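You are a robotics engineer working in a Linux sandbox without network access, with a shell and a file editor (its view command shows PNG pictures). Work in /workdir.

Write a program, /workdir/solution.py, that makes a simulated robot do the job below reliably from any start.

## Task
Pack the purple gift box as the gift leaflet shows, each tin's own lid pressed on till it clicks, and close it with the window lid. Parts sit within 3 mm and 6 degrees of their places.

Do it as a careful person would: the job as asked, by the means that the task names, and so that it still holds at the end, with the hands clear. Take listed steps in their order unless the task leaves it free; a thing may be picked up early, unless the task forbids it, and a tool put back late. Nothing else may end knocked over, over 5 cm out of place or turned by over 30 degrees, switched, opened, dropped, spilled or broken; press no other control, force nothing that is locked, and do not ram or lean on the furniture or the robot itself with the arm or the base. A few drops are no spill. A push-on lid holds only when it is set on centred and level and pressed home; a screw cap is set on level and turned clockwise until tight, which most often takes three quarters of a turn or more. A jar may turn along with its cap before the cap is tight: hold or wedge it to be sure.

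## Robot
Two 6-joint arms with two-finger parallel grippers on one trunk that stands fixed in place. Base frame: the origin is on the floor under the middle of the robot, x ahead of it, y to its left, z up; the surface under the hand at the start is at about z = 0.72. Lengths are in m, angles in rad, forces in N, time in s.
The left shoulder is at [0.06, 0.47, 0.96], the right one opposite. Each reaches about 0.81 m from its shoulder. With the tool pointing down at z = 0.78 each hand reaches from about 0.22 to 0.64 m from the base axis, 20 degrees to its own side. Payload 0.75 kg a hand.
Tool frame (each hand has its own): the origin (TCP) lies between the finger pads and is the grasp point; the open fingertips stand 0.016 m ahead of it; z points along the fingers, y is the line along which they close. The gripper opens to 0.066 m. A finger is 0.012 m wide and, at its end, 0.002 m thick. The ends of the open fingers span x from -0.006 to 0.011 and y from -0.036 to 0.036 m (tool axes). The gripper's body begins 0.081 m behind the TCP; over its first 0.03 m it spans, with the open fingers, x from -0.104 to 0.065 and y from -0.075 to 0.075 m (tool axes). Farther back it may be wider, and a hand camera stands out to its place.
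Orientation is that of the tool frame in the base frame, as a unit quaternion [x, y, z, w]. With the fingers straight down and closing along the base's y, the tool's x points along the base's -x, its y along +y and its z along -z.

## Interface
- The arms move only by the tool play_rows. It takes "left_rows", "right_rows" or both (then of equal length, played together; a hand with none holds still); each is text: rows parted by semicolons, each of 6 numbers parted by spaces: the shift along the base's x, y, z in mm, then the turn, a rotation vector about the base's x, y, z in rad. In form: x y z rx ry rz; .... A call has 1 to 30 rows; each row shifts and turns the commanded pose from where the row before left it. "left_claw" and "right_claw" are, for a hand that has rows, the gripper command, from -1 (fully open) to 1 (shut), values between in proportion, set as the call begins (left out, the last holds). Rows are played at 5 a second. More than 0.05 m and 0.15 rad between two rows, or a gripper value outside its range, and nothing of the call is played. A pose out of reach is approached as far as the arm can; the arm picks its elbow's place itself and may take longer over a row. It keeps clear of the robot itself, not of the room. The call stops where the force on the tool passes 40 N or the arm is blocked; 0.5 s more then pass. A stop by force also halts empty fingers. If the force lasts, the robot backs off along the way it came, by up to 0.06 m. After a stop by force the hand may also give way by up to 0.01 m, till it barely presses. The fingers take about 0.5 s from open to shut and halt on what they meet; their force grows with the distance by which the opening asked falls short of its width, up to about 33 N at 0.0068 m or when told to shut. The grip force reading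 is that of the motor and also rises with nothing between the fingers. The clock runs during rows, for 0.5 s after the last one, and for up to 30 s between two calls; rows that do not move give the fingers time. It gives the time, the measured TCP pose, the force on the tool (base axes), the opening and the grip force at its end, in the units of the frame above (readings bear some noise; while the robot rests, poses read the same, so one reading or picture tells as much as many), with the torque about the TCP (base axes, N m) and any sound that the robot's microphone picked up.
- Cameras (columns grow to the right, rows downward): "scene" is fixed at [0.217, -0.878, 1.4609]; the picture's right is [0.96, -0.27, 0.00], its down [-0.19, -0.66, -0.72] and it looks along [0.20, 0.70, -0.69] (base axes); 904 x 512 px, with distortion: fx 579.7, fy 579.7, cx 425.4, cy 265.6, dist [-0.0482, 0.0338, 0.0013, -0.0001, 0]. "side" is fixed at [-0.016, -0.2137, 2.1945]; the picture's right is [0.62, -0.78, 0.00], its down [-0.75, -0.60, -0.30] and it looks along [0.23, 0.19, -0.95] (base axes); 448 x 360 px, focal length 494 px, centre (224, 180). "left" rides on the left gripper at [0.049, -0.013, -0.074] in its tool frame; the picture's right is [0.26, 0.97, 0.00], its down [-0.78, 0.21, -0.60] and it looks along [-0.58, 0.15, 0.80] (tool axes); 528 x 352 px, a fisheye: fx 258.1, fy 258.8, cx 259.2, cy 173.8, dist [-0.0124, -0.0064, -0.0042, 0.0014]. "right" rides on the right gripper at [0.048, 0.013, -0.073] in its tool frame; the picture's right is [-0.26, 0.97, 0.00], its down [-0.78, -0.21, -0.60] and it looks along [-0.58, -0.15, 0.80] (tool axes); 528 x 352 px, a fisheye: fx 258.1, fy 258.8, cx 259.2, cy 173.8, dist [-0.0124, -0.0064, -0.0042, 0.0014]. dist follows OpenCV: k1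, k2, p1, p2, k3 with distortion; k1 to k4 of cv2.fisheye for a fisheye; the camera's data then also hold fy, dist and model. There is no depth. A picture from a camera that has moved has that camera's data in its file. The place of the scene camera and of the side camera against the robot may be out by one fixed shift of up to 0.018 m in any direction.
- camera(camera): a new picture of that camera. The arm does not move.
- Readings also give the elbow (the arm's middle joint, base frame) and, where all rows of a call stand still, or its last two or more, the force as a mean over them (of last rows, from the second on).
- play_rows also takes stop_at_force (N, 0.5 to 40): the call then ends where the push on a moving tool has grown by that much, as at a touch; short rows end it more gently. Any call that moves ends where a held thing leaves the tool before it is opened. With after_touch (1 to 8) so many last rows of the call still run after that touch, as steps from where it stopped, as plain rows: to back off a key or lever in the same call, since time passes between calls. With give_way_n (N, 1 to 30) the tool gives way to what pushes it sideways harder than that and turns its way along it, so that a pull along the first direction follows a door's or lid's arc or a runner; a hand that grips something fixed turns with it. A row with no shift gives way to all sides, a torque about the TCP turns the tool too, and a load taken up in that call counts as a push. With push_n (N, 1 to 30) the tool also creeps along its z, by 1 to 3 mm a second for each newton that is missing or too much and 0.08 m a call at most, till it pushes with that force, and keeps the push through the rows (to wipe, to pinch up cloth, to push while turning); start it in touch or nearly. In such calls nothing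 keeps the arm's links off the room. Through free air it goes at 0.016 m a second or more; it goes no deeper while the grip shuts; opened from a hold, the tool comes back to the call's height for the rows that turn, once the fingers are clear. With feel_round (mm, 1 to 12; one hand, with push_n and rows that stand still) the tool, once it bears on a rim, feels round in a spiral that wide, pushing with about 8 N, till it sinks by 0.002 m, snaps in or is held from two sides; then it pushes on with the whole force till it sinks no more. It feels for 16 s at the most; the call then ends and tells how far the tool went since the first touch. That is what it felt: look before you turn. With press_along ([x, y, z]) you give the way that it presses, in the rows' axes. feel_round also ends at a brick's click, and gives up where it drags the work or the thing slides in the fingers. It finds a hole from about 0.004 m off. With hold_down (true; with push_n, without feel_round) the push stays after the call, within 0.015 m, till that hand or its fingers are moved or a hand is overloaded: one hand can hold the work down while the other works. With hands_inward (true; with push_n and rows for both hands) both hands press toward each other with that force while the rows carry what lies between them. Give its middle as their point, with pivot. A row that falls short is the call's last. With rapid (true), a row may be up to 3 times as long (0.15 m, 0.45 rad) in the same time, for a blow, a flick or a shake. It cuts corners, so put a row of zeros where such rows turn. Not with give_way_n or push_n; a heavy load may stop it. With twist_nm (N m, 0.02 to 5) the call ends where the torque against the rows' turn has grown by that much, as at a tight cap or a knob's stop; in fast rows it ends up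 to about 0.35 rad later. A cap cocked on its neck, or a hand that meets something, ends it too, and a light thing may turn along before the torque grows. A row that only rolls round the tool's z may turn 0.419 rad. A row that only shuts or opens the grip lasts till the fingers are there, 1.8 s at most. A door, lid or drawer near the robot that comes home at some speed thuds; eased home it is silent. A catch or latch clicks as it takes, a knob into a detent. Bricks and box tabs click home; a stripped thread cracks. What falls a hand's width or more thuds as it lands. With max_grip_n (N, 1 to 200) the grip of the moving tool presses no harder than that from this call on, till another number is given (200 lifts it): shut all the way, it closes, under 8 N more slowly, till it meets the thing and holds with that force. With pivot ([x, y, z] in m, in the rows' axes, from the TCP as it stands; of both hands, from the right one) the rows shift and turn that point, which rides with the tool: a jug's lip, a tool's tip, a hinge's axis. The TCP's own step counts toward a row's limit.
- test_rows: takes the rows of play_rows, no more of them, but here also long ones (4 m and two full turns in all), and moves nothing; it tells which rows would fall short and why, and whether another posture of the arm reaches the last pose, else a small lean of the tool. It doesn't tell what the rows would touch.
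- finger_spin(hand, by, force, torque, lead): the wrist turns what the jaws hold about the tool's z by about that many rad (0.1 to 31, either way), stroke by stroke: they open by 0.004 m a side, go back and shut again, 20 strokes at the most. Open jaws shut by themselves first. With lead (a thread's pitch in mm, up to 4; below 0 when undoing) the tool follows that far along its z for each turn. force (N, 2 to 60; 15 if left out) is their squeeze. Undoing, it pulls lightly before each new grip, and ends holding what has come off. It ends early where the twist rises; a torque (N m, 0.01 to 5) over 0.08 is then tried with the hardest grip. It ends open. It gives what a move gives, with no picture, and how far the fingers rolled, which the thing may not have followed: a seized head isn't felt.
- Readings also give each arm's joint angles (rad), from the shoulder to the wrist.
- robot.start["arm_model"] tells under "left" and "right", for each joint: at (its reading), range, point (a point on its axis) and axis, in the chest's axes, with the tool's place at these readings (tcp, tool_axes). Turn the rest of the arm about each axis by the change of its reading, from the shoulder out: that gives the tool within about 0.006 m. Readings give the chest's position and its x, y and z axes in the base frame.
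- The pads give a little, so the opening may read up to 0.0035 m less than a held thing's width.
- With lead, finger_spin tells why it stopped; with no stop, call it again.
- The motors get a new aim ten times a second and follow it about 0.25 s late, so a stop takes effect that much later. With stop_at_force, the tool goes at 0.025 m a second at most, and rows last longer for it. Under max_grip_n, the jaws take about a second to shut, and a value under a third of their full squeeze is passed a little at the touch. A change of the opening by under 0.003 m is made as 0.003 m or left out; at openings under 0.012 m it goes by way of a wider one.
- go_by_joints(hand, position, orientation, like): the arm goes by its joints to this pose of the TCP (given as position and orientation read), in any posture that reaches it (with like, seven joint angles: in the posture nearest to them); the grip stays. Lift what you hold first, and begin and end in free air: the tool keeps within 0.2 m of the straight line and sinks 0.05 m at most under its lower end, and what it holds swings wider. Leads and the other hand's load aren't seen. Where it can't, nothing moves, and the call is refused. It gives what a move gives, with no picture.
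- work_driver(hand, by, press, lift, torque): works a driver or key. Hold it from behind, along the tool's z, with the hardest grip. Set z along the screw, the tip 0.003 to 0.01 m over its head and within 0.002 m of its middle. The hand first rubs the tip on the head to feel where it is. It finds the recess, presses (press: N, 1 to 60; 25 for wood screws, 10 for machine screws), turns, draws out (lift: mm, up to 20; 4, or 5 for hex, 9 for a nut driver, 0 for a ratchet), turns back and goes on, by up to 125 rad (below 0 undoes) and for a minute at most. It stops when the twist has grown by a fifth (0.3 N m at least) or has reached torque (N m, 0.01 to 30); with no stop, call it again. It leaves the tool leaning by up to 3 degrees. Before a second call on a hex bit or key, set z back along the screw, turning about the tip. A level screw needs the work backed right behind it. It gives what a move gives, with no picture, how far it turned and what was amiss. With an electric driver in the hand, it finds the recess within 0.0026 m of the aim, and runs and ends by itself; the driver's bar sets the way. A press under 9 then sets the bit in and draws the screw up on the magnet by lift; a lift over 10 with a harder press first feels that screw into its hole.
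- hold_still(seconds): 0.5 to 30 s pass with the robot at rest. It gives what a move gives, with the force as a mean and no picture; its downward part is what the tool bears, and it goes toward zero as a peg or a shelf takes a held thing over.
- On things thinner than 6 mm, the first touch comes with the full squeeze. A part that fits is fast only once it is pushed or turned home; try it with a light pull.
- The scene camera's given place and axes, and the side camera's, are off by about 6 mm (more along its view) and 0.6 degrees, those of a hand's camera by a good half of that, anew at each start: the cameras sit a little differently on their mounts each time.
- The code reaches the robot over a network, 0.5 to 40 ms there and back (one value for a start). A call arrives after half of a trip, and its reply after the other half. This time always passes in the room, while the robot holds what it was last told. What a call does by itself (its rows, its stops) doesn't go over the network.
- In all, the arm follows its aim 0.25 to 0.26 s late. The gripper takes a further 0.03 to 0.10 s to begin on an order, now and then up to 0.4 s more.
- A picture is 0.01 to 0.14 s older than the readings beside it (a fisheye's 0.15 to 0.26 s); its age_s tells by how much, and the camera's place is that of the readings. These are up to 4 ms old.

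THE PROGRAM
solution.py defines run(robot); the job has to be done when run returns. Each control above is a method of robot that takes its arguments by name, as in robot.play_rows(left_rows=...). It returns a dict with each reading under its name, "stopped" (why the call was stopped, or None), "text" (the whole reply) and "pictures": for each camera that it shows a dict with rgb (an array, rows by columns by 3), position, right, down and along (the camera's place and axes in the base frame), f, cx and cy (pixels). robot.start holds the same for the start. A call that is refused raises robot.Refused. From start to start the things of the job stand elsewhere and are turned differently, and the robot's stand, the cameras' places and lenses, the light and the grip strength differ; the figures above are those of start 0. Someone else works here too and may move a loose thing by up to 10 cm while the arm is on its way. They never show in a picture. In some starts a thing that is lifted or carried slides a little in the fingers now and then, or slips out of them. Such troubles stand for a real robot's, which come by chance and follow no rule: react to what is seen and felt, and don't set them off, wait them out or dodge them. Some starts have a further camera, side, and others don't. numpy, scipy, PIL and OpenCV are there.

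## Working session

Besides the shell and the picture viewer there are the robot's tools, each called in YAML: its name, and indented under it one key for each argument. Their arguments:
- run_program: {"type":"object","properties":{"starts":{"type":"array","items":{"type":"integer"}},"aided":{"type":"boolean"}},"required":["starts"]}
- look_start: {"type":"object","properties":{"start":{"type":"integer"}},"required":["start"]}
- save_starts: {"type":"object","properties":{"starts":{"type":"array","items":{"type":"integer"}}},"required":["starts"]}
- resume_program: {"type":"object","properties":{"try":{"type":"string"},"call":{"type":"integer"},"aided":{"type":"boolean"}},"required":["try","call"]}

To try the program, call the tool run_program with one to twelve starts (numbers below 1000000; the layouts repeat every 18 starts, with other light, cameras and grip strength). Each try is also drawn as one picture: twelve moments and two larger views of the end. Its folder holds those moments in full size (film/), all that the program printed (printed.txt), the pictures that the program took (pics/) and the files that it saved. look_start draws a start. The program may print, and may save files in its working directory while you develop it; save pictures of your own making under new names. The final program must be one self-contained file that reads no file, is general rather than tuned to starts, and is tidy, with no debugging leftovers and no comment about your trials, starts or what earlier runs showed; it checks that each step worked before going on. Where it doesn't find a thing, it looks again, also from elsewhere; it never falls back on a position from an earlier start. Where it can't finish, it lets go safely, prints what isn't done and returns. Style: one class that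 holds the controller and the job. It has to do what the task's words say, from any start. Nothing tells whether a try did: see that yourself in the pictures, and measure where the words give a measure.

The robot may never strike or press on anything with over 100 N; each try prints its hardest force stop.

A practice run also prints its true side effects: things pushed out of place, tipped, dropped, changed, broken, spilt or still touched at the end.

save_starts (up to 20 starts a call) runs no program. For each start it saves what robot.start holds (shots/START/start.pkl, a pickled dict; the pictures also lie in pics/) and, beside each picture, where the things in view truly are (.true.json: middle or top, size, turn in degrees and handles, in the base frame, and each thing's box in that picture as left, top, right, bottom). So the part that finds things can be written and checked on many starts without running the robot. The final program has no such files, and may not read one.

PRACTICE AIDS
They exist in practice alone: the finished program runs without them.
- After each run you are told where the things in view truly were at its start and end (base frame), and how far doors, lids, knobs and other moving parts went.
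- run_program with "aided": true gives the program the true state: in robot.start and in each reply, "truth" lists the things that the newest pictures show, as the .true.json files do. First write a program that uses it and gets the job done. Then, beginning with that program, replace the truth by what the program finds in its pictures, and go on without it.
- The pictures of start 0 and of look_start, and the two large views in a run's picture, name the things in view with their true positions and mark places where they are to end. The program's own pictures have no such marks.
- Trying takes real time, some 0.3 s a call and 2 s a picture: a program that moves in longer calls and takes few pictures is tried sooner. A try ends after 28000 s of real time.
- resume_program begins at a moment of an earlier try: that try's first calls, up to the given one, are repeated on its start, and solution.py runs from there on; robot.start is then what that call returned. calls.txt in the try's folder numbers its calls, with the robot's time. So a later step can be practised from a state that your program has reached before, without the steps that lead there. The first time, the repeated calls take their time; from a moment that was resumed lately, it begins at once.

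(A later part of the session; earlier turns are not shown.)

```bash
cd /workdir && cat src/i_job.py && cat src/g_handle.py
```

```text
    # ---------------------------------------------------------------- the job

    def survey(self):
        """Calibrates both arms on the box, and finds the parts, the window lid and the free ground."""
        self.ground = None
        for part in self.parts:
            part["pose"] = None
        for hand in HANDS:
            self.rebase(hand, self.home(hand))
            self.look(hand)
        views = []
        for hand in HANDS[::-1]:
            self.use(hand)
            if self.box is None:
                self.find_box(hand)
            else:
                self.revisit_box(hand)
            self.calibrate(hand)
            views += self.scan(hand)
        for view in views:
            view["tool"], view["pose"] = self.camera_pose(view)
        self.search_cover(views)
        if self.cover is None:
            raise RuntimeError("the window lid is not to be seen")
        self.map_ground(views)
        self.locate(views)
        self.sort_metals(views + self.find_missing())

    def find_missing(self):
        """Looks for the parts whose place isn't known, about where they were last and then all over; gives the pictures."""
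        views = []
        for part in self.parts:
            if part["pose"] is None and "last" in part:
                views += self.look_about(part["last"])
                self.locate(views, (*part["last"][:2], 0.18, 0.18), (0.0, 0.008, 0.016))
        for hand in sorted(HANDS, key=lambda hand: hand != self.working):
            if any(part["pose"] is None for part in self.parts):
                self.use(hand)
                views += self.scan(hand)
                self.locate(views)
        self.locate(views, stacked=True)
        for part in self.parts:
            if part["pose"] is None:
                raise RuntimeError("the %s is not to be seen" % part["name"])
        return views

    def pack(self, part):
        """Brings one part to its place, by way of a free spot where one grasp won't do."""
        self.find_missing()
        if part["seat"] is None:
            alike = [other for other in self.parts if other["name"] == part["name"] and other["seat"] is None]
            target = self.box @ self.seat_for(part)[0]
            nearest = min(alike, key=lambda other: np.linalg.norm((other["pose"] - target)[:2, 3]))
            part["pose"], nearest["pose"] = nearest["pose"], part["pose"]
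            if part.pop("last", None) is not None and np.linalg.norm((part["pose"] - target)[:2, 3]) < 0.01:
                self.sits(part)
        looks = 0
        while part["seat"] is None:
            looks += 1
            if looks > 14:
                raise RuntimeError("the %s can't be brought to the box" % part["name"])
            self.review_station(part)
            hand, yaw, lean, spot = self.plan_part(part)
            if self.approach(hand, part, yaw, lean) or looks % 3 == 0:
                self.take(hand, part, yaw, lean)
                if spot is None:
                    self.insert(hand)
                else:
                    self.set_down(hand, spot)
        if part["shape"] is LID and not part["pressed"]:
            self.press(part)

    def review_station(self, part):
        """Thinks about the box's place again when the cups are done with or the box has been moved."""
        stage = part["shape"] in (CUP, REFILL)
        if self.station is None or self.station[0] != stage or np.linalg.norm((self.box - self.station[1])[:2, 3]) > 0.025:
            self.station_box()
            self.station = (stage, self.box)

    def inspect(self):
        """Looks over the packed box; gives the parts that don't sit in their places."""
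        sights = self.look_into_box(np.zeros(3), 0.24)
        for part in {part["pocket"]: part for part in self.packed()}.values():
            misfit = self.measure_seated(sights, part, *self.seat_for(part))[0]
            self.note("INSPECT", part["name"], "%.2f" % misfit, "%.2f" % self.detail[0], self.detail[1:])
            if misfit > 0.1:
                self.sits(part)
        return [part for part in self.parts if part["seat"] is None]

    def free_hand(self):
        """Gets the working hand clear of everything, and empty."""
        hand = self.working
        part, tool = self.load and self.load["part"], self.tool(hand)
        if self.load and self.reading[hand + "_opening"] < (2 * part["shape"].radius - 0.008 if part else RIBBON):
            if part:
                self.lose(part, tool[:3, 3])
            else:
                self.cover = flat(*tool[:2, 3], self.cover[2, 3], yaw_of(tool @ self.load["held"]))
            self.load = None
        if not self.load:
            self.grip(hand, self.reading[hand + "_opening"] + 0.008)
        self.rise(hand, self.skyline(hand, tool, tool) + self.hang(tool) + 0.03)
        self.rebase(hand)
        if self.holds_cover():
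            self.put_cover_back(hand)
        elif self.load:
            spots = self.free_spots(part, [hand]) + [part["pose"]]
            self.set_down(hand, min(spots, key=lambda spot: self.plan_release(hand, part, self.load["held"], spot)[0]))
        self.grip(hand, OPEN, rows=1)

    def persist(self, step, *arguments):
        """Does a step; after a mishap, frees the hand, finds the box again and tries anew."""
        for attempt in range(ATTEMPTS):
            try:
                if attempt and self.working:
                    self.free_hand()
                    if self.ground is not None and not self.box_is_covered():
                        self.revisit_box(self.nearest_hand(self.box[:3, 3]))
                return step(*arguments)
            except self.mishaps as mishap:
                self.note("MISHAP", mishap)
                print("Mishap:", mishap)
                last = mishap
        raise RuntimeError(last)

    def stand_down(self):
        """Puts down what is still held and parks the arms."""
        for _ in range(3):
            try:
                if self.load:
                    self.free_hand()
                return self.use(None)
            except self.mishaps as mishap:
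                print("Mishap:", mishap)

    def work(self):
        try:
            self.persist(self.survey)
            todo = self.parts
            for _ in range(3):
                for part in todo:
                    self.persist(self.pack, part)
                todo = todo and self.persist(self.inspect)
            if todo:
                raise RuntimeError("not all parts sit in their places")
            self.persist(self.close)
            print("The box is packed and closed.")
        except RuntimeError as mishap:
            left = [part["name"] for part in self.parts
                    if part["seat"] is None or (part["shape"] is LID and not part["pressed"])]
            print("Stopped: %s. Not done: %s." % (mishap, ", ".join(left + ["window lid"])))
        self.stand_down()
    # ---------------------------------------------------------------- handling the parts

    def lose(self, part, spot):
        """Forgets a part's pose, so that it is looked for about the spot."""
        part.update(pose=None, seat=None, last=np.array(spot[:3]), astray=True)

    def approach(self, hand, part, yaw, lean):
        """Goes over a part and measures it from close by; True if the planned grasp still suits it."""
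        shape, planned = part["shape"], part["pose"]
        self.use(hand)
        self.grip(hand, self.gape(shape), rows=1)
        for _ in range(2):
            self.travel(hand, lifted(self.grasp_pose(shape, part["pose"], yaw, lean), shape.height - shape.tips + 0.02))
            pose, score = self.measure_part(self.look(hand), part)
            self.note("seen", difference(pose, part["pose"]) * 1000, "foot %.1f tilt %.2f score %.2f" % (
                (pose[2, 3] - TABLE) * 1000, tilt_of(pose), score))
            self.mark(shape, pose)
            if score < 0.28:
                self.lose(part, part["pose"][:3, 3])
                raise RuntimeError("the %s isn't where it was" % part["name"])
            shift, part["pose"] = np.linalg.norm((pose - part["pose"])[:2, 3]), pose
            grasp = self.grasp_pose(shape, pose, yaw, lean)
            if self.slack(hand, grasp) < -0.003 or np.linalg.norm((pose - planned)[:2, 2]) > 0.12:
                return False
            if shift < 0.006:
                break
        cost = self.hindrance(hand, grasp, self.hull(self.gape(shape)), self.obstacles(self.stack(part)))
        return shift < 0.006 and (cost < 0.8 or np.linalg.norm((pose - planned)[:2, 3]) < 0.006)

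    def take(self, hand, part, yaw, lean):
        """Grips a part and lifts it."""
        shape, pose = part["shape"], part["pose"]
        above = shape.height - shape.tips
        grasp = self.grasp_pose(shape, pose, yaw, lean)
        part["tried"].append(yaw)
        self.move(hand, lifted(grasp, above + 0.004), 0.01)
        self.move(hand, grasp, 0.005, learn=False)
        self.note("at grasp", difference(self.tool(hand), grasp) * 1000, self.reading[hand + "_force"])
        width = self.grip(hand, 0, shape.grip, 6)
        self.note("width %.1f" % (width * 1000))
        if not -0.005 < width - 2 * shape.radius < 0.003:
            self.lose(part, pose[:3, 3])
            raise RuntimeError("the fingers missed the %s" % part["name"])
        held = inverse(self.tool(hand)) @ pose
        held = frame(turn(np.cross(held[:3, 2], held[:3, 2] * [1, 0, 1])) @ held[:3, :3], held[:3, 3] * [1, 0, 1])
        self.load = dict(part=part, held=held)
        self.check_load(hand, GRIPPED)
        self.move(hand, lifted(self.tool(hand), 0.02))

    def check_load(self, hand, stage=CARRIED):
        """Measures how the part sits in the fingers; gives the picture."""
        shape, view = self.load["part"]["shape"], self.look(hand)
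        if view["opening"] < 2 * shape.radius - 0.008:
            raise RuntimeError("the %s has slipped out" % self.load["part"]["name"])
        held, score = self.measure_held(view, self.load.get("view"), shape, self.load["held"], stage)
        self.note("  held", difference(held, self.load["held"]) * 1000, "%.2f" % score)
        self.mark(shape, view["tool"] @ held)
        self.load.update(held=held, view=view)
        return view

    def bring(self, hand, target, height):
        """Carries the held part to a height over a target; gives the part's pose at the target."""
        part, held = self.load["part"], self.load["held"]
        cost, pose = self.plan_release(hand, part, held, target)
        self.note("release %.2f" % cost)
        if cost > 2.5:
            raise RuntimeError("the %s can't be brought to its place in this grasp" % part["name"])
        self.travel(hand, lifted(pose @ inverse(held), height))
        return pose

    def let_go(self, hand, pose):
        """Opens the fingers a little and draws them back till they are above all that is near."""
        part, self.load = self.load["part"], None
        part.update(pose=pose, astray=False)
        self.grip(hand, 2 * part["shape"].radius + 0.005, rows=4)
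        tool = self.tool(hand)
        height = self.skyline(hand, tool, tool) + TIP + 0.025 - tool[2, 3]
        self.move(hand, self.drawn_in(hand, frame(tool[:3, :3], tool[:3, 3] + height * tool[:3, 2] / tool[2, 2])))

    def set_down(self, hand, spot):
        """Puts the held part on a free spot."""
        pose = self.bring(hand, spot, 0.018)
        self.check_load(hand)
        self.move(hand, lifted(pose @ inverse(self.load["held"]), 0.005), 0.005)
        self.sink(hand, 0.015)
        self.let_go(hand, spot)

    def hover(self, hand, seat, height):
        """Holds the part over its seat and measures both it and the box; gives the pose that the part is to have."""
        tallest = max([part["seat"][2, 3] + part["shape"].height for part in self.packed()], default=0)
        level = max(height, tallest + 0.006 - seat[2, 3])
        for _ in range(5):
            pose = self.bring(hand, self.box @ seat, level)
            view = self.check_load(hand)
            box = self.refit_box(view)
            if box is None:
                self.revisit_box(hand)
                continue
            target = frame(pose[:3, :3], (box @ seat)[:3, 3])
            change, level = difference(lifted(target @ inverse(self.load["held"]), height), view["tool"]), height
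            if np.linalg.norm(change[:2]) < 0.008 and change[2] > -0.012 and np.linalg.norm(change[3:]) < 0.1:
                return target
        raise RuntimeError("the %s can't be held steady over its place" % self.load["part"]["name"])

    def insert(self, hand):
        """Lowers the held part into its seat, lets go once it is past the rim, and makes sure that it sits."""
        part = self.load["part"]
        shape, aside = part["shape"], np.zeros(6)
        seat, rim = self.seat_for(part)
        entry = 0.005 if shape is LID else 0.0025
        for attempt in range(3):
            if attempt:
                self.move(hand, lifted(self.tool(hand), 0.015), 0.005)
            target = self.hover(hand, seat, rim + 0.022)
            goal = nudged(target @ inverse(self.load["held"]), aside)
            self.move(hand, lifted(goal, rim + 0.011), 0.004)
            self.move(hand, lifted(goal, rim + 0.003), 0.003, learn=False)
            self.note("  -1", difference(self.tool(hand), lifted(goal, rim)) * 1000, self.reading[hand + "_force"])
            self.sink(hand, rim + 0.008, lifted(goal, rim - entry - 0.001), shape is LID)
            self.check_load(hand, LOWERED)
            pose = self.tool(hand) @ self.load["held"]
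            tilt = tilt_of(pose)
            depth = rim - (pose - target)[2, 3] - shape.radius * max(0, tilt - 0.03)
            self.note("  depth %.1f" % (depth * 1000), (pose - target)[:3, 3] * 1000, "%.2f" % tilt)
            if depth > entry:
                break
            if tilt > 0.2 or (attempt == 2 and shape is LID):
                raise RuntimeError("the %s has caught on the rim" % part["name"])
            if tilt > 0.05:
                aside[:2] += (-0.0012 if shape is LID else 0.0012) * pose[:2, 2] / np.sin(tilt)
        self.let_go(hand, self.box @ seat)
        self.check_seat(hand, part)

    def check_seat(self, hand, part):
        """Looks at the part just let go from two sides."""
        sights = []
        for roll in (0.0, -1.3 * np.sign(self.joints(hand)[5])):
            if roll:
                self.follow(hand, [self.joints(hand) + roll * np.eye(6)[5]], rest=1, **{hand + "_claw": -1.0})
            view = self.look(hand)
            box = self.refit_box(view)
            sights.append((view, self.box if box is None else box))
        if not self.judge_seat(sights, part, 0.06):
            raise RuntimeError("the %s doesn't sit in its place" % part["name"])

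    def judge_seat(self, sights, part, tolerance):
        """Counts a part as packed if the pictures show it level and all the way down; else notes how it lies."""
        seat, rim = self.seat_for(part)
        misfit, pose = self.measure_seated(sights, part, seat, rim)
        self.mark(part["shape"], self.box @ pose)
        self.note("SEAT", part["name"], "%.2f" % misfit, "%.2f" % self.detail[0], self.really(part, seat))
        if misfit > tolerance:
            part.update(pose=self.box @ pose, seat=None)
            return False
        part["seat"] = seat @ flat(*np.clip((pose - seat)[:2, 3] / 2, -0.0005, 0.0005), 0)
        self.move_box(self.box)
        return True

    def look_into_box(self, spot, distance):
        """Pictures of a spot in the box (box frame) from three sides, each with the box's pose in it."""
        hand = self.nearest_hand(apply(self.box, spot))
        self.use(hand)
        self.grip(hand, OPEN, rows=1)
        sights = []
        for swing in (-1.6, 0.0, 1.6):
            self.travel(hand, self.viewpoint(hand, apply(self.box, spot), distance, swing, (-0.25, -0.1, 0.05, 0.2)))
            view = self.look(hand)
            sights.append((view, self.refit_box(view)))
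        sights = [sight for sight in sights if sight[1] is not None]
        if len(sights) < 2:
            raise RuntimeError("the box isn't where it was")
        return sights

    def sits(self, part):
        """Whether a closer look shows the part in its place."""
        return self.judge_seat(self.look_into_box(self.seat_for(part)[0][:3, 3], 0.17), part, 0.08)

    def press(self, part):
        """Presses a lid home with the shut fingers, till it clicks."""
        top = apply(part["pose"], LID.height * UP)
        obstacles, hull, options = self.obstacles(self.stack(part)), self.hull(0), []
        for hand in HANDS:
            for lean in LEANS:
                axes = attitude(self.bearing(hand, top), lean)
                tool = frame(axes, top - TIP * axes[:, 2] + 0.006 * np.sin(abs(lean)) * UP)
                cost = self.hindrance(hand, tool, hull, obstacles) + abs(lean) + 0.3 * (hand != self.working)
                options.append((cost, len(options), hand, tool))
        cost, _, hand, tool = min(options)
        if cost > 2.5:
            raise RuntimeError("the %s is out of reach" % part["name"])
        self.use(hand)
        self.grip(hand, OPEN, rows=1)
        self.travel(hand, lifted(tool, 0.03))
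        if self.refit_box(self.look(hand)) is None:
            raise RuntimeError("the box isn't where it was")
        self.grip(hand, 0)
        clicks = self.clicks
        tool = nudged(tool, np.r_[apply(part["pose"], LID.height * UP) - top, 0, 0, 0])
        self.move(hand, lifted(tool, 0.007), 0.005)
        lead = self.aim[hand] - self.joints(hand)
        aim, force = self.tool(hand), np.zeros(3)
        while self.clicks == clicks and np.linalg.norm(force) < 35 and aim[2, 3] > tool[2, 3] - 0.05:
            drift = difference(self.tool(hand), tool)
            if force[2] > 18 and drift[2] > 0.0065:
                break
            aim = nudged(aim, np.r_[-0.4 * drift[:2], -np.clip((37 - force[2]) / 5000, 0.001, 0.003), 0, 0, 0])
            self.play(hand, [self.joints_for(hand, aim) + lead])
            force = np.array(self.reading[hand + "_force"])
            self.note("   press %.1f" % ((tool[2, 3] - aim[2, 3]) * 1000), difference(self.tool(hand), tool)[:3] * 1000, force)
        self.move(hand, lifted(tool, 0.04), 0.01)
        part["pressed"] = self.clicks > clicks
        if not part["pressed"]:
            part["seat"] = None
            raise RuntimeError("the %s didn't click" % part["name"])

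    def station_box(self):
        """Slides the box by its wall to where the arms can do the next steps well."""
        for _ in range(2):
            goal = self.plan_station()
            if goal is None:
                return
            hand, pinch = self.plan_pinch(goal)
            self.use(hand)
            self.grip(hand, 0.016, rows=1)
            self.travel(hand, lifted(self.box @ pinch, 0.04))
            box = self.refit_box(self.look(hand))
            if box is None:
                raise RuntimeError("the box isn't where it was")
            self.move(hand, lifted(box @ pinch, 0.012), 0.01)
            self.move(hand, box @ pinch, 0.004, learn=False)
            self.note("pinch at", difference(self.tool(hand), box @ pinch) * 1000, self.reading[hand + "_force"])
            self.grip(hand, 0, 25, 6)
            self.note("pinched", self.reading[hand + "_opening"])
            pinch, step = inverse(self.box) @ self.tool(hand), difference(goal, self.box)
            way = [lifted(nudged(self.box, step * share) @ pinch, 0.0015) for share in np.linspace(0.1, 1, 10)]
            self.follow(hand, [self.joints_for(hand, pose) for pose in way], 0.01, 1, learn=False)
            self.move_box(self.tool(hand) @ inverse(pinch))
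            self.grip(hand, 0.016, rows=4)
            self.rise(hand, TABLE + 0.09)
            self.grip(hand, OPEN, rows=1)
            self.revisit_box(hand)
            self.note("dragged", difference(self.box, goal) * 1000)
```

```bash
cd /workdir && cp -r src bak/src_024 && cat src/d_survey.py src/e_parts.py
```

```text
    # ---------------------------------------------------------------- finding what is on the table

    def scan(self, hand):
        """Overlapping pictures of the hand's half of the table."""
        side, views = np.sign(self.links[hand]["shoulder"][1]), []
        stops = [(0.62, 0.1), (0.52, -0.1), (0.42, -0.25), (0.3, -0.3)]
        shift, self.scans = (0, 0.06, -0.05)[self.scans // 2 % 3], self.scans + 1
        for y in np.array([0.1, 0.28, 0.46]) + shift:
            for x, lean in stops:
                self.travel(hand, self.drawn_in(hand, frame(attitude(0, lean), [x, side * y, TABLE + 0.3])))
                views.append(self.look(hand))
            stops.reverse()
        return views

    def look_about(self, spot):
        """Pictures of a place's surroundings from four sides."""
        hand = self.nearest_hand(spot)
        self.use(hand)
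        self.grip(hand, OPEN, rows=1)
        views = []
        for offset, swing in zip(ring(4), (0.0, 1.0, 0.0, -1.0)):
            self.travel(hand, self.viewpoint(hand, np.r_[spot[:2], TABLE] + 0.05 * offset, 0.35, swing))
            views.append(self.look(hand))
        return views

    @staticmethod
    def fuse(views, grid, measure, margin=0.0):
        """The mean of what a measure finds in the pictures when they are drawn onto a grid."""
        total = None
        for view in views:
            rays = np.float32(view["pose"][:3, 3] - grid)
            steep = np.clip(5 * rays[..., 2] / np.linalg.norm(rays, axis=-1) - 3, 0, 1)
            left, top, width, height = cv2.boundingRect(np.uint8(steep > 0))
            window = np.s_[top:top + max(height, 2), left:left + max(width, 2)]
            uv = pixels(view, grid[window])
            weight = steep[window] * cv2.erode(sample(view["free"], uv), disc(margin))
            values = np.dstack([measure(sample(view["smooth"], uv)), np.ones_like(weight)])
            if total is None:
                total = np.zeros(grid.shape[:2] + values.shape[2:], np.float32)
            total[window] += values * weight[..., None]
        return total[..., :-1] / np.maximum(total[..., -1:], 0.5)

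    def map_ground(self, views):
        """Maps how far each place is inside the mats, inside the table's edge and inside other furnishings."""
        grid = plane(flat(*MAP[:2], TABLE + MAT / 2), *MAP[2:])
        green, cork = cv2.split(np.uint8(self.fuse(views, grid, materials)[..., :2] > 0.35))
        table, mats = np.zeros_like(green), np.zeros_like(green)
        green = cv2.morphologyEx(green, cv2.MORPH_OPEN, disc(0.012))
        cv2.fillConvexPoly(table, cv2.convexHull(cv2.findNonZero(green)), 1)
        cork = cv2.morphologyEx(cork * cv2.erode(table, disc(0.004)), cv2.MORPH_OPEN, disc(0.004))
        for outline in cv2.findContours(cv2.morphologyEx(cork, cv2.MORPH_CLOSE, disc(0.012)),
                                        cv2.RETR_EXTERNAL, cv2.CHAIN_APPROX_SIMPLE)[0]:
            if cv2.contourArea(outline) * MAP[4] ** 2 > 0.035:
                cv2.fillConvexPoly(mats, np.int32(np.round(cv2.boxPoints(cv2.minAreaRect(outline)))), 1)
        apart = (beyond(self.box, FLANGE, grid) > 0.015) & (beyond(self.cover, COVER, grid) > 0.025)
        other = cv2.morphologyEx(np.uint8((table > 0) & (green + mats == 0) & apart), cv2.MORPH_OPEN, disc(0.045))
        other = cv2.morphologyEx(cv2.dilate(other, disc(0.004)), cv2.MORPH_CLOSE, disc(0.03))
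        self.ground = np.dstack([signed_distance(mask) for mask in (mats, table, other)]).astype(np.float32)
        depth = np.cumsum(other, axis=1) * MAP[4]
        self.scenery = np.c_[grid[::15, ::15, :2].reshape(-1, 2), np.full(depth[::15, ::15].size, 0.025),
                             TABLE + 0.02 + 2 * depth[::15, ::15].ravel()][other[::15, ::15].ravel() > 0]

    def ground_at(self, points):
        """The map's three distances at the given places."""
        cells = (np.asarray(points)[..., :2] - MAP[:2] + MAP[2:4]) / MAP[4]
        return sample(self.ground, cells[None])[0] if cells.ndim < 3 else sample(self.ground, cells)

    def footing(self, shape, points):
        """How high a part's foot is if it stands at these places: on the table, on a mat, across its edge or in the box."""
        off_mat = -self.ground_at(points)[..., 0]
        height = np.where(off_mat < shape.radius, MAT * shape.radius / (shape.radius + np.maximum(off_mat, 0)), 0)
        return np.where(beyond(self.box, WALL, points) < 0, INSERT + FLOOR / 2 + shape.rise, TABLE + height)

    def likeness(self, views, shape, area, rise):
        """Over an area of the map: the tops' places, how much each is like this shape's, and its colour."""
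        grid = plane(flat(*area[:2], 0), *area[2:4], MAP[4])
        grid[..., 2] = cv2.GaussianBlur(self.footing(shape, grid), (0, 0), 2) + shape.height + rise
        spots = plane(np.eye(4), 0.032, 0.032, MAP[4])
        radii, angles = np.linalg.norm(spots, axis=2), 2 * np.arctan2(spots[..., 1], spots[..., 0])
        rim, top = np.exp(-((radii - shape.edges[0][1]) / 0.0014) ** 2), 1.0 * (radii < 0.75 * shape.edges[0][1])
        rim, top = rim / rim.sum(), top / top.sum()

        def measure(image):
            field = edge_directions(image, 25)
            round_edge = sum(cv2.filter2D(field[..., i], -1, rim * wave(angles)) for i, wave in enumerate((np.cos, np.sin)))
            inside = cv2.filter2D(np.dstack([materials(image)[..., :2].sum(2), image]), -1, top)
            return np.dstack([round_edge - 0.4 * inside[..., 0], inside[..., 1:]])

        fused = self.fuse(views, grid, measure, shape.radius)
        ground = self.ground_at(grid)
        scores = fused[..., 0] * (ground[..., 1] > 0) * (ground[..., 2] < 0)
        return grid, scores, fused[..., [1, 3]] / (fused[..., [2]] + 1)

    def locate(self, views, area=MAP, rises=(0.0,), stacked=False):
        """Gives the parts whose place isn't known the likeliest places that no other part has, on the ground or raised
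        off it; with stacked, also the place in or on the part that they belong to."""
        maps, offers = {}, []
        for part, rise in product([part for part in self.parts if part["pose"] is None], rises):
            shape = part["shape"]
            if (shape.height, rise) not in maps:
                maps[shape.height, rise] = self.likeness(views, shape, area, rise)
            grid, scores, colours = maps[shape.height, rise]
            scores = scores - 4 * np.abs(colours - np.clip(colours, *part["colour"].T)).sum(2) - 0.05 * (rise > 0)
            peaks = (scores > 0.3) & (scores == cv2.dilate(scores, disc(0.008)))
            offers += [(score, part, top, rise) for score, top in zip(scores[peaks], grid[peaks])]
        for score, part, top, rise in sorted(offers, key=lambda offer: -offer[0]):
            shape = part["shape"]
            others = [other for other in self.parts if other["pose"] is not None
                      and not (stacked and other["seat"] is not None and other["pocket"] == part["pocket"])]
            gaps = np.array([apply(other["pose"], other["shape"].height * UP) - top for other in others]).reshape(-1, 3)
            apart = np.hypot(*gaps.T[:2]) > np.array([other["shape"].radius for other in others]) + 0.6 * shape.radius
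            if part["pose"] is None and (apart | ((gaps[:, 2] > 0.012) & (score > 0.5))).all():
                foot, tilt, _ = min(self.stances(shape, top), key=lambda way: way[2])
                part["pose"] = frame(turn(tilt), [*(top - shape.height * turn(tilt)[:, 2])[:2], foot + rise])
                self.note("located", part["name"], top * 1000, "%.2f" % score)

    def sort_metals(self, views):
        """Tells gold, black and silver apart: by the tins' necks and by the lids' tops."""
        for shape, radius, height, facing in ((TIN, 0.027, 0.032, 0.3), (LID, 0.017, 0.012, -1.0)):
            group, found = [part for part in self.parts if part["shape"] is shape], []
            for part in group:
                points, colours = apply(part["pose"], ring(24) * radius + height * UP), []
                for view in views:
                    rays = view["pose"][:3, 3] - points
                    rays /= np.linalg.norm(rays, axis=1)[:, None]
                    uv = pixels(view, points)
                    seen = (sample(view["free"], uv) > 0) & ((rays * ring(24)).sum(1) > facing) & (rays[:, 2] > 0.6)
                    colours += list(sample(view["smooth"], uv)[seen])
                found.append((np.median(colours, axis=0) + 8, part["pose"]))
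            found.sort(key=lambda entry: entry[0][2] / entry[0][1])
            found[1:] = sorted(found[1:], key=lambda entry: entry[0][1])
            self.note("metals", [entry[0] for entry in found])
            for part, (_, pose) in zip(group, found):
                part["pose"] = pose

    def search_cover(self, views, area=MAP):
        """Finds the window lid by its ribbon and its outline."""
        step = 0.004
        grid = plane(flat(*area[:2], TABLE + MAT + COVER[2]), area[2] + 0.05, area[3] + 0.05, step)
        seen = np.ascontiguousarray(self.fuse(views, grid, materials)[..., 2:])
        spots = plane(np.eye(4), 0.144, 0.144, step)
        best = (0.7, self.cover)
        for yaw in np.arange(0, np.pi, 0.05):
            local = np.abs(spots @ turn([0, 0, yaw]))
            outside = beyond(np.eye(4), COVER, local)
            ribbon, outline = (local[..., 1] < RIBBON) & (outside < 0), np.abs(outside + 0.002) < 0.004
            flanks = (np.abs(local[..., 1] - 0.025) < 0.01) & (outside < 0)
            pattern = np.dstack([outline / outline.sum(), ribbon / ribbon.sum() - flanks / flanks.sum()])
            scores = cv2.matchTemplate(seen, np.float32(pattern), cv2.TM_CCORR)
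            row, column = np.unravel_index(scores.argmax(), scores.shape)
            if scores[row, column] > best[0]:
                best = (scores[row, column], flat(*grid[row + len(spots) // 2, column + len(spots) // 2], yaw))
        self.note("cover", "%.2f" % best[0])
        self.cover = best[1]
    # ---------------------------------------------------------------- measuring the round parts

    @staticmethod
    def visible_edges(view, shape, pose, count=60):
        """Points of a part's edge circles that the camera can see, and their outward directions."""
        eye = apply(inverse(pose), view["pose"][:3, 3])
        around, mouth = ring(count), shape.edges[0][1]
        points, outward = [], []
        for height, radius, side in shape.edges:
            inset = 0 if side else shape.inset * np.clip(1.5 * around @ eye / np.hypot(*eye[:2]) + 0.5, 0, 1)[:, None]
            circle = around * (radius - inset) + height * UP
            at_top = circle + (eye - circle) * (shape.height - height) / (eye[2] - height)
            seen = side * (np.hypot(*at_top.T[:2]) - mouth) >= abs(side) * 0.002
            if side > 0:
                seen &= around @ eye > radius + 0.004
            points.append(circle[seen])
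            outward.append(around[seen])
        return np.concatenate(points), np.concatenate(outward)

    @staticmethod
    def outline(view, pose, points, outward):
        """A part's edge points in the base frame, and the way each runs in the picture (as a doubled angle)."""
        world = apply(pose, points)
        along = pixels(view, world + 1e-4 * np.cross(UP, outward) @ pose[:3, :3].T) - pixels(view, world)
        angles = 2 * np.arctan2(along[:, 0], -along[:, 1])
        return world, np.c_[np.cos(angles), np.sin(angles)]

    def match_part(self, view, shape, poses, costs, reach):
        """Slides each pose's edges over the picture, up to reach pixels; gives the best score and pose."""
        layers = np.pad(view["edges"] * view["free"][..., None], ((100, 100), (100, 100), (0, 0)))
        size = 2 * reach + 1
        best = (-1.0, poses[0])
        for pose, cost in zip(poses, costs):
            world, ways = self.outline(view, pose, *self.visible_edges(view, shape, pose))
            corners = np.round(pixels(view, world)).astype(int) + 100 - reach
            corners = np.clip(corners, 0, np.array(layers.shape[1::-1]) - size)
            windows = np.array([layers[v:v + size, u:u + size] for u, v in corners])
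            total = np.tensordot(ways[:, 0], windows[..., 0], 1) + np.tensordot(ways[:, 1], windows[..., 1], 1)
            scores = total / np.maximum(windows[..., 2].sum(0), 0.5 * len(world)) - cost
            row, column = np.unravel_index(scores.argmax(), scores.shape)
            if scores[row, column] > best[0]:
                best = (scores[row, column], self.shifted(view, pose, shape.height, [column - reach, row - reach]))
        return best

    @staticmethod
    def shifted(view, pose, height, shift):
        """The pose moved level so that its point at the given height shows shifted by so many pixels."""
        spots = apply(pose, height * UP) + np.array([[0, 0, 0], [1e-4, 0, 0], [0, 1e-4, 0]])
        uv = pixels(view, spots)
        step = np.linalg.solve((uv[1:] - uv[0]).T / 1e-4, shift)
        return nudged(pose, np.r_[step, np.zeros(4)])

    def fit_part(self, view, shape, pose, prior, belief):
        """Draws a part's pose onto its edges; gives it and the share of its visible edges that fit."""
        for reach in (2.5, 2, 1.5):
            points, outward = self.visible_edges(view, shape, pose)
            outward = outward @ pose[:3, :3].T
            uv, normals, offsets, slopes, free = self.edge_profiles(
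                view, view["smooth"], apply(pose, points), np.cross(pose[:3, 2], outward), outward, reach)
            shifts, strength = self.peaks(offsets, np.linalg.norm(slopes, axis=2))
            good = free & (strength > 9) & (np.abs(shifts) < reach - 0.3)
            if good.sum() < 12:
                return pose, 0.0
            targets = uv + shifts[:, None] * normals
            pose, misses, _ = self.align(view, pose, points[good], targets[good], normals[good], 1.2, prior, belief)
        return pose, (np.abs(misses) < 0.8).sum() / max(free.sum(), 30)

    def stances(self, shape, spot):
        """The ways in which a part may stand at a spot: height of its foot, its tilt, and how unlikely that is."""
        tilts = list(ring(8) * 0.17) + list(ring(12) * 0.32)
        if beyond(self.box, WALL, spot) < 0:
            level = [(INSERT + FLOOR + shape.rise, np.zeros(3), 0.0), (INSERT + shape.rise * 1.4, np.zeros(3), 0.03)]
            return level + [(INSERT + FLOOR / 2 + shape.rise * 1.3, tilt, 0.03) for tilt in tilts]
        off_mat, east, north = -self.ground_at(spot + 0.004 * np.array([[0, 0, 0], [1, 0, 0], [0, 1, 0]]))[:, 0]
        ways = [(TABLE + MAT, np.zeros(3), np.clip(20 * (off_mat - 0.003), 0, 0.2)),
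                (TABLE, np.zeros(3), np.clip(20 * (shape.radius - 0.004 - off_mat), 0, 0.2))]
        if -0.006 < off_mat < shape.radius + 0.3 * shape.height:
            downhill = np.arctan2(north - off_mat, east - off_mat)
            for out in np.clip(off_mat + np.array([-0.004, 0, 0.004]), 0, shape.radius):
                angle = np.arcsin(MAT / (shape.radius + out))
                ways += [(TABLE + shape.radius * np.sin(angle), angle * turn([0, 0, downhill + swing])[:, 1],
                          0.06 * abs(swing)) for swing in (0, -0.4, 0.4, -0.8, 0.8)]
        return ways

    def measure_part(self, view, part):
        """The pose of a part near its last place, and how well it fits; one that went astray may rest on other things."""
        shape, spot = part["shape"], part["pose"][:3, 3]
        tilts = np.r_[np.zeros((1, 3)), ring(8) * 0.15, ring(12) * 0.3, ring(16) * 0.45, ring(20) * 0.6]
        perches = [(foot, tilt, 0.08) for foot in TABLE + np.arange(0.004, 0.03, 0.004) for tilt in tilts]
        for span in (0.02, 0.005):
            ways = self.stances(shape, spot) + (perches if part["astray"] else [])
            poses = [frame(turn(tilt), [*spot[:2], foot]) for foot, tilt, _ in ways]
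            scale = view["f"] / np.linalg.norm(view["pose"][:3, 3] - apply(poses[0], shape.height * UP))
            score, pose = self.match_part(view, shape, poses, [way[2] for way in ways], int(span * scale))
            if np.linalg.norm(pose[:2, 3] - spot[:2]) < 0.004:
                break
            spot = pose[:3, 3]
        lean = 0.05 if tilt_of(pose) > 0.01 else 0.004
        belief = firmness([0.01, 0.01, 0.0007, lean, lean, 0.001], lever=shape.height * pose[:3, 2])
        return self.fit_part(view, shape, pose, pose, belief)[0], score

    def agreement(self, view, points, ways, shifts):
        """For each shift of an outline: how much of it lies on like edges, and how many of its points are in sight."""
        found = sample(view["edges"] * view["free"][..., None], pixels(view, points + shifts[:, None]))
        return (found[..., :2] * ways).sum((1, 2)), found[..., 2].sum(1)

    def clear_edges(self, view, shape, pose):
        """Those of a part's edge points that show clearly in a picture, if there are enough of them."""
        points, outward = self.visible_edges(view, shape, pose)
        world, ways = self.outline(view, pose, points, outward)
        clear = (sample(view["edges"], pixels(view, world))[:, :2] * ways).sum(1) > 0.4
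        return (points[clear], outward[clear]) if clear.sum() > 15 else None

    def measure_held(self, view, earlier, shape, held, stage):
        """A held part's pose in the tool's frame: a slip has to fit better by as much as it is unlikely at this stage."""
        tool, pinch, best = view["tool"], np.array([0, 0, TIP - 0.005]), (-1.0, None, 0)
        aside = range(-stage.aside, stage.aside + 1)
        slides = 0.0007 * np.array(list(product(aside, aside, range(-stage.down, stage.up + 1))))
        costs = np.linalg.norm(slides * [stage.slide_cost, stage.slide_cost, 20], axis=1)
        if stage is LOWERED and shape is not LID:
            shape = shape._replace(edges=[edge for edge in shape.edges if edge[0] > 0.005])
        edges = earlier and self.clear_edges(earlier, shape, earlier["tool"] @ held)
        for swing in np.r_[0, np.outer([0.08, 0.16, 0.25, 0.35, 0.46, 0.58], [-1, 1]).ravel()]:
            pose = tool @ frame(turn([0, swing, 0]), pinch) @ frame(np.eye(3), -pinch) @ held
            points, ways = self.outline(view, pose, *(edges or self.visible_edges(view, shape, pose)))
            totals, counts = self.agreement(view, points, ways, slides)
            scores = totals / np.maximum(counts, 0.5 * len(points)) - costs
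            score = scores.max() - 0.2 * abs(swing) - (swing != 0) * stage.swing_cost
            if score > best[0]:
                best = (score, nudged(pose, np.r_[slides[scores.argmax()], 0, 0, 0]), swing)
        score, pose, swing = best
        spread = [0.001, 0.0007, 0.0007, 0.01, 0.03 if swing else 0.012, 0.01]
        belief = firmness(spread, tool[:3, :3], apply(tool, pinch) - pose[:3, 3])
        return inverse(tool) @ self.fit_part(view, shape, pose, pose, belief)[0], score

    def measure_seated(self, sights, part, seat, rim):
        """From pictures, each with the box's pose in it: by how much another stance fits a part better than
        its seat does, and the likeliest pose (box frame)."""
        shape, angle = part["shape"], np.arcsin(0.45 * rim / part["shape"].radius)
        shifts = plane(np.eye(4), 0.01, 0.01, 0.001).reshape(-1, 3)
        stances = [seat, lifted(seat, rim)] + [frame(turn(angle * axis), seat[:3, 3] + rim / 2 * UP) for axis in ring(12)]
        neighbours = [(other["shape"], other["seat"]) for other in self.packed() if other["pocket"] != part["pocket"]]
        totals, counts = tally = np.zeros((2, len(stances), len(shifts)))
        for view, box in sights:
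            view = dict(view, pose=inverse(box) @ view["pose"])
            for index, stance in enumerate(stances):
                points, ways = self.outline(view, stance, *self.visible_edges(view, shape, stance))
                shown = ~self.hidden(view, points, neighbours) & ((points[:, 2] > seat[2, 3] + rim) | (shape is LID))
                if shown.any():
                    tally[:, index] += self.agreement(view, points[shown], ways[shown], shifts)
        scores = totals / np.maximum(counts, 25 * len(sights))
        seated = scores[0, np.linalg.norm(shifts, axis=1) < 0.0024].max()
        index, shift = np.unravel_index(scores.argmax(), scores.shape)
        self.detail = (seated, index, shifts[shift][:2] * 1000, counts[0].max())
        misfit = max(scores.max(), 0.36) - seated if counts[0].max() > 25 * len(sights) else 0.0
        return misfit, nudged(stances[index], np.r_[shifts[shift], 0, 0, 0])
```

```bash
cd /workdir && cat src/f_plan.py src/z_dev.py src/xd.py
```

```text
    # ---------------------------------------------------------------- planning

    @staticmethod
    def hull(width):
        """Points on the outside of the fingers, and of the camera and the gripper's body (tool axes)."""
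        finger = [[x * (0.006 + 0.15 * back), side * (width / 2 + y * (0.002 + 0.5 * back)), TIP - back]
                  for back in (0, 0.004, 0.008, 0.014, 0.022, 0.034, 0.05)
                  for x in (-1, 0, 1) for y in (0, 1) for side in (-1, 1)]
        body = [[x, y, -0.079] for x in np.linspace(-0.104, 0.066, 7) for y in np.linspace(-0.075, 0.075, 6)]
        camera = [[x, y, -0.066] for x in (0.035, 0.066) for y in (-0.03, 0, 0.03)]
        return np.array(finger), np.array(body + camera)

    def obstacles(self, but=(), walls=True, scenery=True):
        """What stands about, as upright cylinders: x, y, radius, top."""
        rows = [[*apply(part["pose"], part["shape"].height / 2 * UP)[:2], part["shape"].radius,
                 apply(part["pose"], part["shape"].height * UP)[2]]
                for part in self.parts if part["pose"] is not None and not any(part is other for other in but)]
        corners = np.array([[-1, -1, 0], [1, -1, 0], [1, 1, 0], [-1, 1, 0]])
        if walls:
            rows += [[x, y, 0.002, z + WALL[2] + 0.0015] for x, y, z in apply(self.box, polygon(corners * WALL, 30))]
        if self.cover is not None and not self.holds_cover():
            rows += [[x, y, 0.01, z] for x, y, z in apply(self.cover, polygon(corners * (np.array(COVER) - 0.008), 10))]
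            rows += [[x, y, 0.015, z + 0.022] for x, y, z in apply(self.cover, [[x, 0, 0] for x in (-0.03, 0, 0.03)])]
        return np.array(rows + (list(self.scenery) if scenery else [])).reshape(-1, 4)

    def hindrance(self, hand, tool, hull, obstacles):
        """How awkward a pose is, by reach and by what the hand comes near; above 1 it won't do."""
        slack = min(self.slack(hand, tool), self.slack(hand, lifted(tool, 0.03)))
        if slack < 0:
            return 9.0 - slack
        fingers, body = (apply(tool, points) for points in hull)
        cost = 0.6 * max(0, 1 - slack / 0.03) ** 2 + max(0, (STAND + 0.01 - body[:, 0].min()) / 0.03) ** 2
        distances = np.linalg.norm(obstacles[:, :2] - tool[:2, 3], axis=1) - obstacles[:, 2]
        for points, room, span in ((fingers, 0.004, 0.09), (body, 0.015, 0.18)):
            near = obstacles[(distances < span) & (obstacles[:, 3] > points[:, 2].min() - room)]
            beside = np.linalg.norm(points[:, None, :2] - near[:, :2], axis=2) - near[:, 2]
            gap = np.maximum(beside, points[:, None, 2] - near[:, 3]).min(initial=room)
            cost += 0.8 * (1 - gap / room) ** 2
        return cost

    @staticmethod
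    def gape(shape):
        return min(OPEN, 2 * shape.radius + 0.014)

    @staticmethod
    def grasp_pose(shape, pose, yaw, lean):
        """The tool's pose with its fingertips on a part."""
        axes = turn(np.cross(UP, pose[:3, 2])) @ attitude(yaw, lean)
        pinch = apply(pose, (shape.tips + 0.005 * np.cos(lean) + 0.0075 * np.sin(abs(lean))) * UP)
        return frame(axes, pinch - (TIP - 0.005) * axes[:, 2])

    def stack(self, part):
        """A part together with the packed one that it goes into or onto."""
        return [part] + [other for other in self.packed() if other["pocket"] == part["pocket"] and other is not part]

    def seat_for(self, part):
        """Where a part belongs (box frame), and how far it sinks from the rim to get there."""
        for base in self.stack(part)[1:]:
            return lifted(base["seat"], part["shape"].rise), base["shape"].height - part["shape"].rise
        return flat(*POCKETS[part["pocket"], :2], FLOOR), -FLOOR

    def grasps(self, part, pose, leans, width):
        """For each hand and lean, the least awkward way to have the fingers on a part at this pose: cost and yaw."""
        obstacles, hull, found = self.obstacles(self.stack(part)), self.hull(width), {}
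        for hand, lean in product(HANDS, leans):
            if self.distance(hand, pose[:3, 3]) > 0.605 + 0.2 * abs(lean):
                continue
            options = []
            for swing in np.arange(-13, 14) * (0.2 if lean in LEANS else 0.1):
                yaw = self.bearing(hand, pose[:3, 3]) + swing
                cost = self.hindrance(hand, self.grasp_pose(part["shape"], pose, yaw, lean), hull, obstacles)
                again = sum(abs(wrap(yaw - tried)) < 0.5 for tried in part["tried"])
                askew = abs(pose[:2, 2] @ [np.cos(yaw), np.sin(yaw)])
                options.append((cost + 0.04 * abs(swing) + 0.1 * again + askew, yaw))
            found[hand, lean] = min(options)
        return found

    @staticmethod
    def plan_leg(taking, leaving, dislike=0.6):
        """Cost, hand, yaw and lean of the best grasp that suits both ends of a way."""
        options = [(9.0, "", 0.0, 0.0)]
        for hand, lean in taking.keys() & leaving.keys():
            (first, yaw), (second, _) = taking[hand, lean], leaving[hand, lean]
            options.append((max(first, second) + 0.3 * min(first, second) + dislike * (abs(lean) + 2 * lean ** 2),
                            hand, yaw, lean))
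        return min(options)

    def strain(self, hand, points):
        """A rough cost of working at these places: nothing when near, 1 at the end of the arm's reach."""
        far = np.maximum(self.distance(hand, points) - 0.56, 0) / 0.1
        return np.minimum(far ** 2, 9) + (np.maximum(STAND + 0.09 - np.asarray(points)[..., 0], 0) / 0.04) ** 2

    def free_spots(self, part, hands):
        """Flat and empty places to put a part down, those that suit the hands best first."""
        shape = part["shape"]
        spots = plane(flat(*MAP[:2], TABLE), *MAP[2:4], 0.015).reshape(-1, 3)
        mat, table, other = self.ground_at(spots).T
        things = self.obstacles([part], scenery=False)
        room = np.linalg.norm(spots[:, None, :2] - things[:, :2], axis=2) - things[:, 2] - shape.radius
        room = (room - 0.5 * (things[:, 3] - TABLE)).min(1)
        good = (np.abs(mat) > shape.radius + 0.007) & (table > shape.radius + 0.012) & (other < -0.1) & (room > 0.006)
        for pose in [self.box] + ([] if self.cover is None else [self.cover]):
            good &= beyond(pose, FLANGE, spots) > 0
        costs = sum(self.strain(hand, spots) for hand in hands) + 10 * np.maximum(0.03 - room, 0)
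        costs += 0.5 * np.linalg.norm(spots - self.box[:3, 3], axis=1)
        chosen = []
        for spot in (spots + np.outer(mat > 0, MAT * UP))[good][np.argsort(costs[good])]:
            if len(chosen) < 3 and all(np.linalg.norm(spot - other) > 0.04 for other in chosen):
                chosen.append(spot)
        return [flat(*spot) for spot in chosen]

    def plan_part(self, part):
        """The next leg of a part's way into the box: hand, yaw, lean and, unless it goes straight there, a spot."""
        shape = part["shape"]
        dislike = 1.6 if shape is LID else 0.6
        source = self.grasps(part, part["pose"], LEANS + FAR_LEANS, self.gape(shape))
        target = self.grasps(part, self.box @ self.seat_for(part)[0], LEANS + FAR_LEANS[:2], 2 * shape.radius + 0.005)
        options = [self.plan_leg(source, target, dislike) + (None,)]
        if options[0][0] > 0.6:
            spots = [spot for hands in (HANDS, HANDS[:1], HANDS[1:]) for spot in self.free_spots(part, hands)]
            stops = [self.grasps(part, spot, LEANS + FAR_LEANS, self.gape(shape)) for spot in spots]
            rests = [self.plan_leg(stop, target, dislike)[0] for stop in stops]
            for spot, stop, rest in zip(spots, stops, rests):
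                detour = min(0.4 + 0.5 * self.plan_leg(stop, other)[0] + more for other, more in zip(stops, rests))
                cost, *grasp = self.plan_leg(source, stop)
                options.append((0.4 + 0.5 * cost + min(rest, detour), *grasp, spot))
        best = min(options, key=lambda option: option[0])
        self.note("plan", part["name"], "%.2f" % best[0], best[1], "yaw %.2f lean %.2f" % best[2:4],
                  None if best[4] is None else best[4][:3, 3] * 1000, np.round([option[0] for option in options], 2).tolist())
        if best[0] > 4:
            raise RuntimeError("the %s is out of reach" % part["name"])
        return best[1:]

    def plan_release(self, hand, part, held, target):
        """Cost and pose of the held part at the target, turned about its axis as suits the hand best."""
        obstacles, hull, options = self.obstacles(self.stack(part)), self.hull(2 * part["shape"].radius + 0.005), []
        for spin in np.arange(48) * np.pi / 24:
            pose = target @ flat(0, 0, 0, spin)
            tool = pose @ inverse(held)
            cost = self.hindrance(hand, tool, hull, obstacles)
            options.append((cost + 0.04 * abs(self.solve(hand, tool)[0][5]), pose))
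        return min(options, key=lambda option: option[0])

    @staticmethod
    def knot_grasp(flip, lean):
        """The tool's pose on the knot of the bow, in the window lid's frame."""
        axes = attitude(flip, lean)
        return frame(axes, 0.01 * UP - (TIP - 0.006) * axes[:, 2])

    def knot_cost(self, hand, cover, lean):
        """Cost and side of holding the window lid at a pose, leaning along its ribbon."""
        options = []
        for flip in (0, np.pi):
            tool = cover @ self.knot_grasp(flip, lean)
            slack = min(self.slack(hand, tool), self.slack(hand, lifted(tool, 0.04)))
            options.append((min(3, max(0, 1 - slack / 0.015) ** 2 * 0.6) + 3 * (slack < 0), flip))
        return min(options)

    def station_cost(self, box):
        """How hard the rest of the job is with the box at this pose; the step at hand counts most."""
        loose = [part for part in self.parts if part["seat"] is None and part["pose"] is not None]
        sides = [min(HANDS, key=lambda hand: self.distance(hand, part["pose"][:3, 3])) for part in loose]
        pockets = apply(box, POCKETS * [1, 1, 0])
        strains = {hand: self.strain(hand, pockets) for hand in HANDS}
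        cost = 0.0
        for part, side in zip(loose, sides):
            effort = min(strains[hand][part["pocket"]] + 0.8 * (hand != side) for hand in HANDS)
            cost += effort * (1.0 if side == sides[0] else 0.4)
        hand = min(HANDS, key=lambda hand: self.distance(hand, self.cover[:3, 3]))
        closed = box @ flat(0, 0, FLANGE[2] + COVER[2])
        closing = min(self.knot_cost(hand, closed, lean)[0] + 2.5 * lean for lean in KNOT_LEANS)
        return cost + closing * (0.5 if loose else 2.0)

    def way_is_free(self, goal):
        """Whether the box can slide to a pose, past the mats and the parts and short of the table's edge."""
        outline = np.r_[rectangle(*FLANGE[:2], count=8)[0], [[x * FLANGE[0], y * FLANGE[1], 0] for x in (-1, 1) for y in (-1, 1)]]
        things = self.obstacles(self.packed(), walls=False)
        step, margins = difference(goal, self.box), []
        for share in np.linspace(0, 1, 6):
            pose = nudged(self.box, step * share)
            mat, table, _ = self.ground_at(apply(pose, outline)).T
            gap = (beyond(pose, FLANGE, things[:, :3]) - things[:, 2]).min(initial=1)
            margins.append([-mat.max() - 0.007, table.min() + 0.012, gap - 0.012])
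        return (np.array(margins) >= np.minimum(margins[0], 0) - 0.0005).all()

    def plan_station(self):
        """A place to slide the box to, if that makes the rest of the job enough easier."""
        present = self.station_cost(self.box)
        if present < 1.0:
            return None
        options = []
        for x in np.arange(-0.2, 0.061, 0.01):
            for y in np.arange(-0.1, 0.101, 0.01):
                for yaw in (0, -0.12, 0.12, -0.25, 0.25, -0.4, 0.4):
                    goal = nudged(self.box, np.array([x, y, 0, 0, 0, yaw]))
                    if self.ground_at(apply(goal, rectangle(*WALL[:2], count=2)[0]))[:, 0].max() < 0 and self.way_is_free(goal):
                        options.append((self.station_cost(goal) + 0.9 + 3 * np.hypot(x, y) + abs(yaw), len(options), goal))
        cost, _, goal = min(options, default=(present, 0, None))
        self.note("station %.2f -> %.2f of %d" % (present, cost, len(options)))
        return goal if cost < present else None

    def plan_pinch(self, goal):
        """The hand and its pose, in the box's frame, for pinching the wall and sliding the box to the goal."""
        obstacles, hull, options = self.obstacles(walls=False), self.hull(0.018), []
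        ahead = self.obstacles(self.packed(), walls=False)
        for point, outward in zip(*rectangle(0.1053, 0.0803, 0.003, 15)):
            if abs(point[0]) > 0.092 and abs(point[1]) > 0.068:
                continue
            for side in (np.pi / 2, -np.pi / 2):
                for lean in (0, 0.2, 0.4):
                    axes = attitude(np.arctan2(outward[1], outward[0]) + side, lean)
                    pinch = frame(axes, point + 0.007 * np.sin(lean) * UP - TIP * axes[:, 2])
                    lever = np.abs(np.cross(apply(self.box, point) - self.box[:3, 3], goal[:3, 3] - self.box[:3, 3])[2])
                    for hand in HANDS:
                        cost = max(self.hindrance(hand, self.box @ pinch, hull, obstacles),
                                   self.hindrance(hand, goal @ pinch, hull, ahead))
                        options.append((cost + lean + 20 * lever + 0.1 * (hand != self.working), len(options), hand, pinch))
        cost, _, hand, pinch = min(options)
        self.note("pinch %.2f" % cost, hand, pinch[:3, 3] * 1000, difference(goal, self.box) * 1000)
        if cost > 2:
            raise RuntimeError("the box can't be taken hold of")
        return hand, pinch

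import pickle, time, traceback
np.set_printoptions(precision=1, suppress=True, linewidth=200)
class Dev(Packer):
    def __init__(s, robot):
        s.pics=[]; s.moves=[]; s.tag=''; s.truth=robot.start.get('truth'); s.lines=[]; s.t0=time.time()
        super().__init__(robot)
    def note(s,*a):
        s.lines.append('[%.0f] '%s.reading['clock']+' '.join(str(x) for x in a))
    def mark(s,shape,pose): s.pics[-1].setdefault('marks',[]).append((None if shape is None else shape.edges,pose))
    def really(s,part,seat):
        if not s.truth or part['shape'] is LID: return ''
        key={'red':'cup','refill':'refill','blue':'match'}.get(part['name'].split()[0],part['name'].split()[0]); c=(s.box@seat)[:2,3]
        T=[t for t in s.truth if key in t['name'] and np.linalg.norm(c-t['centre'][:2])<0.035]
        return [(t['foot_top_z'][0],t['tilt']) for t in T]
    def look(s,camera):
        import sys
        rob=s.robot
        class W:
            def camera(_,camera):
                r=rob.camera(camera=camera); s.truth=r.get('truth'); return r
        s.robot=W()
        try: v=super().look(camera)
        finally: s.robot=rob
        f=sys._getframe(1); tag=f.f_code.co_name+'<'+f.f_back.f_code.co_name
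        s.pics.append(dict({k:x for k,x in v.items() if k in('f','fy','cx','cy','dist','model','camera','pose','tool','joints','mount','opening')},jpg=cv2.imencode('.webp',v['rgb'],[cv2.IMWRITE_WEBP_QUALITY,101])[1],tag=tag,truth=s.truth,clock=s.reading['clock'],box=s.box,cover=s.cover,
            load=s.load and (s.load['part'] and s.load['part']['name'],s.load['held']),parts=[(p['pose'],p['seat']) for p in s.parts]))
        s.note('pic',len(s.pics)-1,camera,tag)
        return v
    def play(s,hand,aims,**o):
        q0=s.joints(hand)
        try: super().play(hand,aims,**o)
        finally:
            s.moves.append((hand,q0,aims[-1],s.joints(hand),{k:v for k,v in s.reading.items() if k not in('truth','pictures','text')},o))
            t=s.reading['text']
            if s.reading['stopped'] or not t.startswith('clock') or 'heard' in s.reading: s.note('!!',s.reading['stopped'],[l for l in t.split('\n') if not l.startswith(('left_','right_','chest','clock')) and 'joints allow' not in l])
    def save(s):
        s.note('real %.0f'%(time.time()-s.t0))
        for k in range(0,len(s.pics),80): pickle.dump(s.pics[k:k+80],open('pics%02d.pkl'%(k//80),'wb'))
        pickle.dump(dict(moves=s.moves,errors=s.errors,balance=s.balance,places=s.places,sightings=s.sightings,cov=s.covariance,links=s.links,ground=s.ground,scenery=s.scenery,start={k:v for k,v in s.robot.start.items() if k!='pictures'}),open('log.pkl','wb'))
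        open('log.txt','w').write('\n'.join(s.lines)+'\n')
def run(robot):
    s=Dev(robot)
    try: job(s)
    except Exception: s.note(traceback.format_exc()); raise
    finally: s.save()
# practice only: lets the tube and the tins fall on their way, to exercise the recovery
def job(s):
    rng=np.random.default_rng(int(abs(s.robot.start['left_position'][0])*1e6))
    play=s.play; budget={'blue tube':1,'gold tin':2,'black tin':2,'silver tin':2}
    def dropping(hand,aims,**o):
        part=s.load and s.load['part']
        if part and len(aims)>8 and not o and budget.get(part['name'],0)>0 and np.linalg.norm((s.forward(hand,aims[-1])[0]-s.command[hand])[:2,3])>0.1:
            budget[part['name']]-=1; k=int(rng.integers(3,len(aims)-2))
            play(hand,aims[:k]); at=s.tool(hand)@s.load['held']
            play(hand,aims[k:k+2],**{hand+'_claw':-1.0}); play(hand,aims[k+1:k+2]*3,**{hand+'_claw':1.0})
            s.robot.camera(camera='scene'); T=s.robot.camera(camera='scene').get('truth') or []
            key={'blue':'match'}.get(part['name'].split()[0],part['name'].split()[0])
            s.note('MISHAP DROP',part['name'],(at[:3,3]-[0,0,TABLE])*1000,[(t['centre'],t['tilt']) for t in T if key in t['name']])
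            raise RuntimeError('dropped')
        play(hand,aims,**o)
    s.play=dropping
    s.persist(s.survey)
    for part in s.parts:
        try: s.persist(s.pack,part)
        except RuntimeError as e:
            s.note('MISHAP GAVE UP',part['name']); part.update(pose=flat(0.8,0.6,TABLE),seat=None); part.pop('last',None)
            if part['shape'] is not TUBE: break
        if part['name']=='silver tin': break
    s.stand_down()
```

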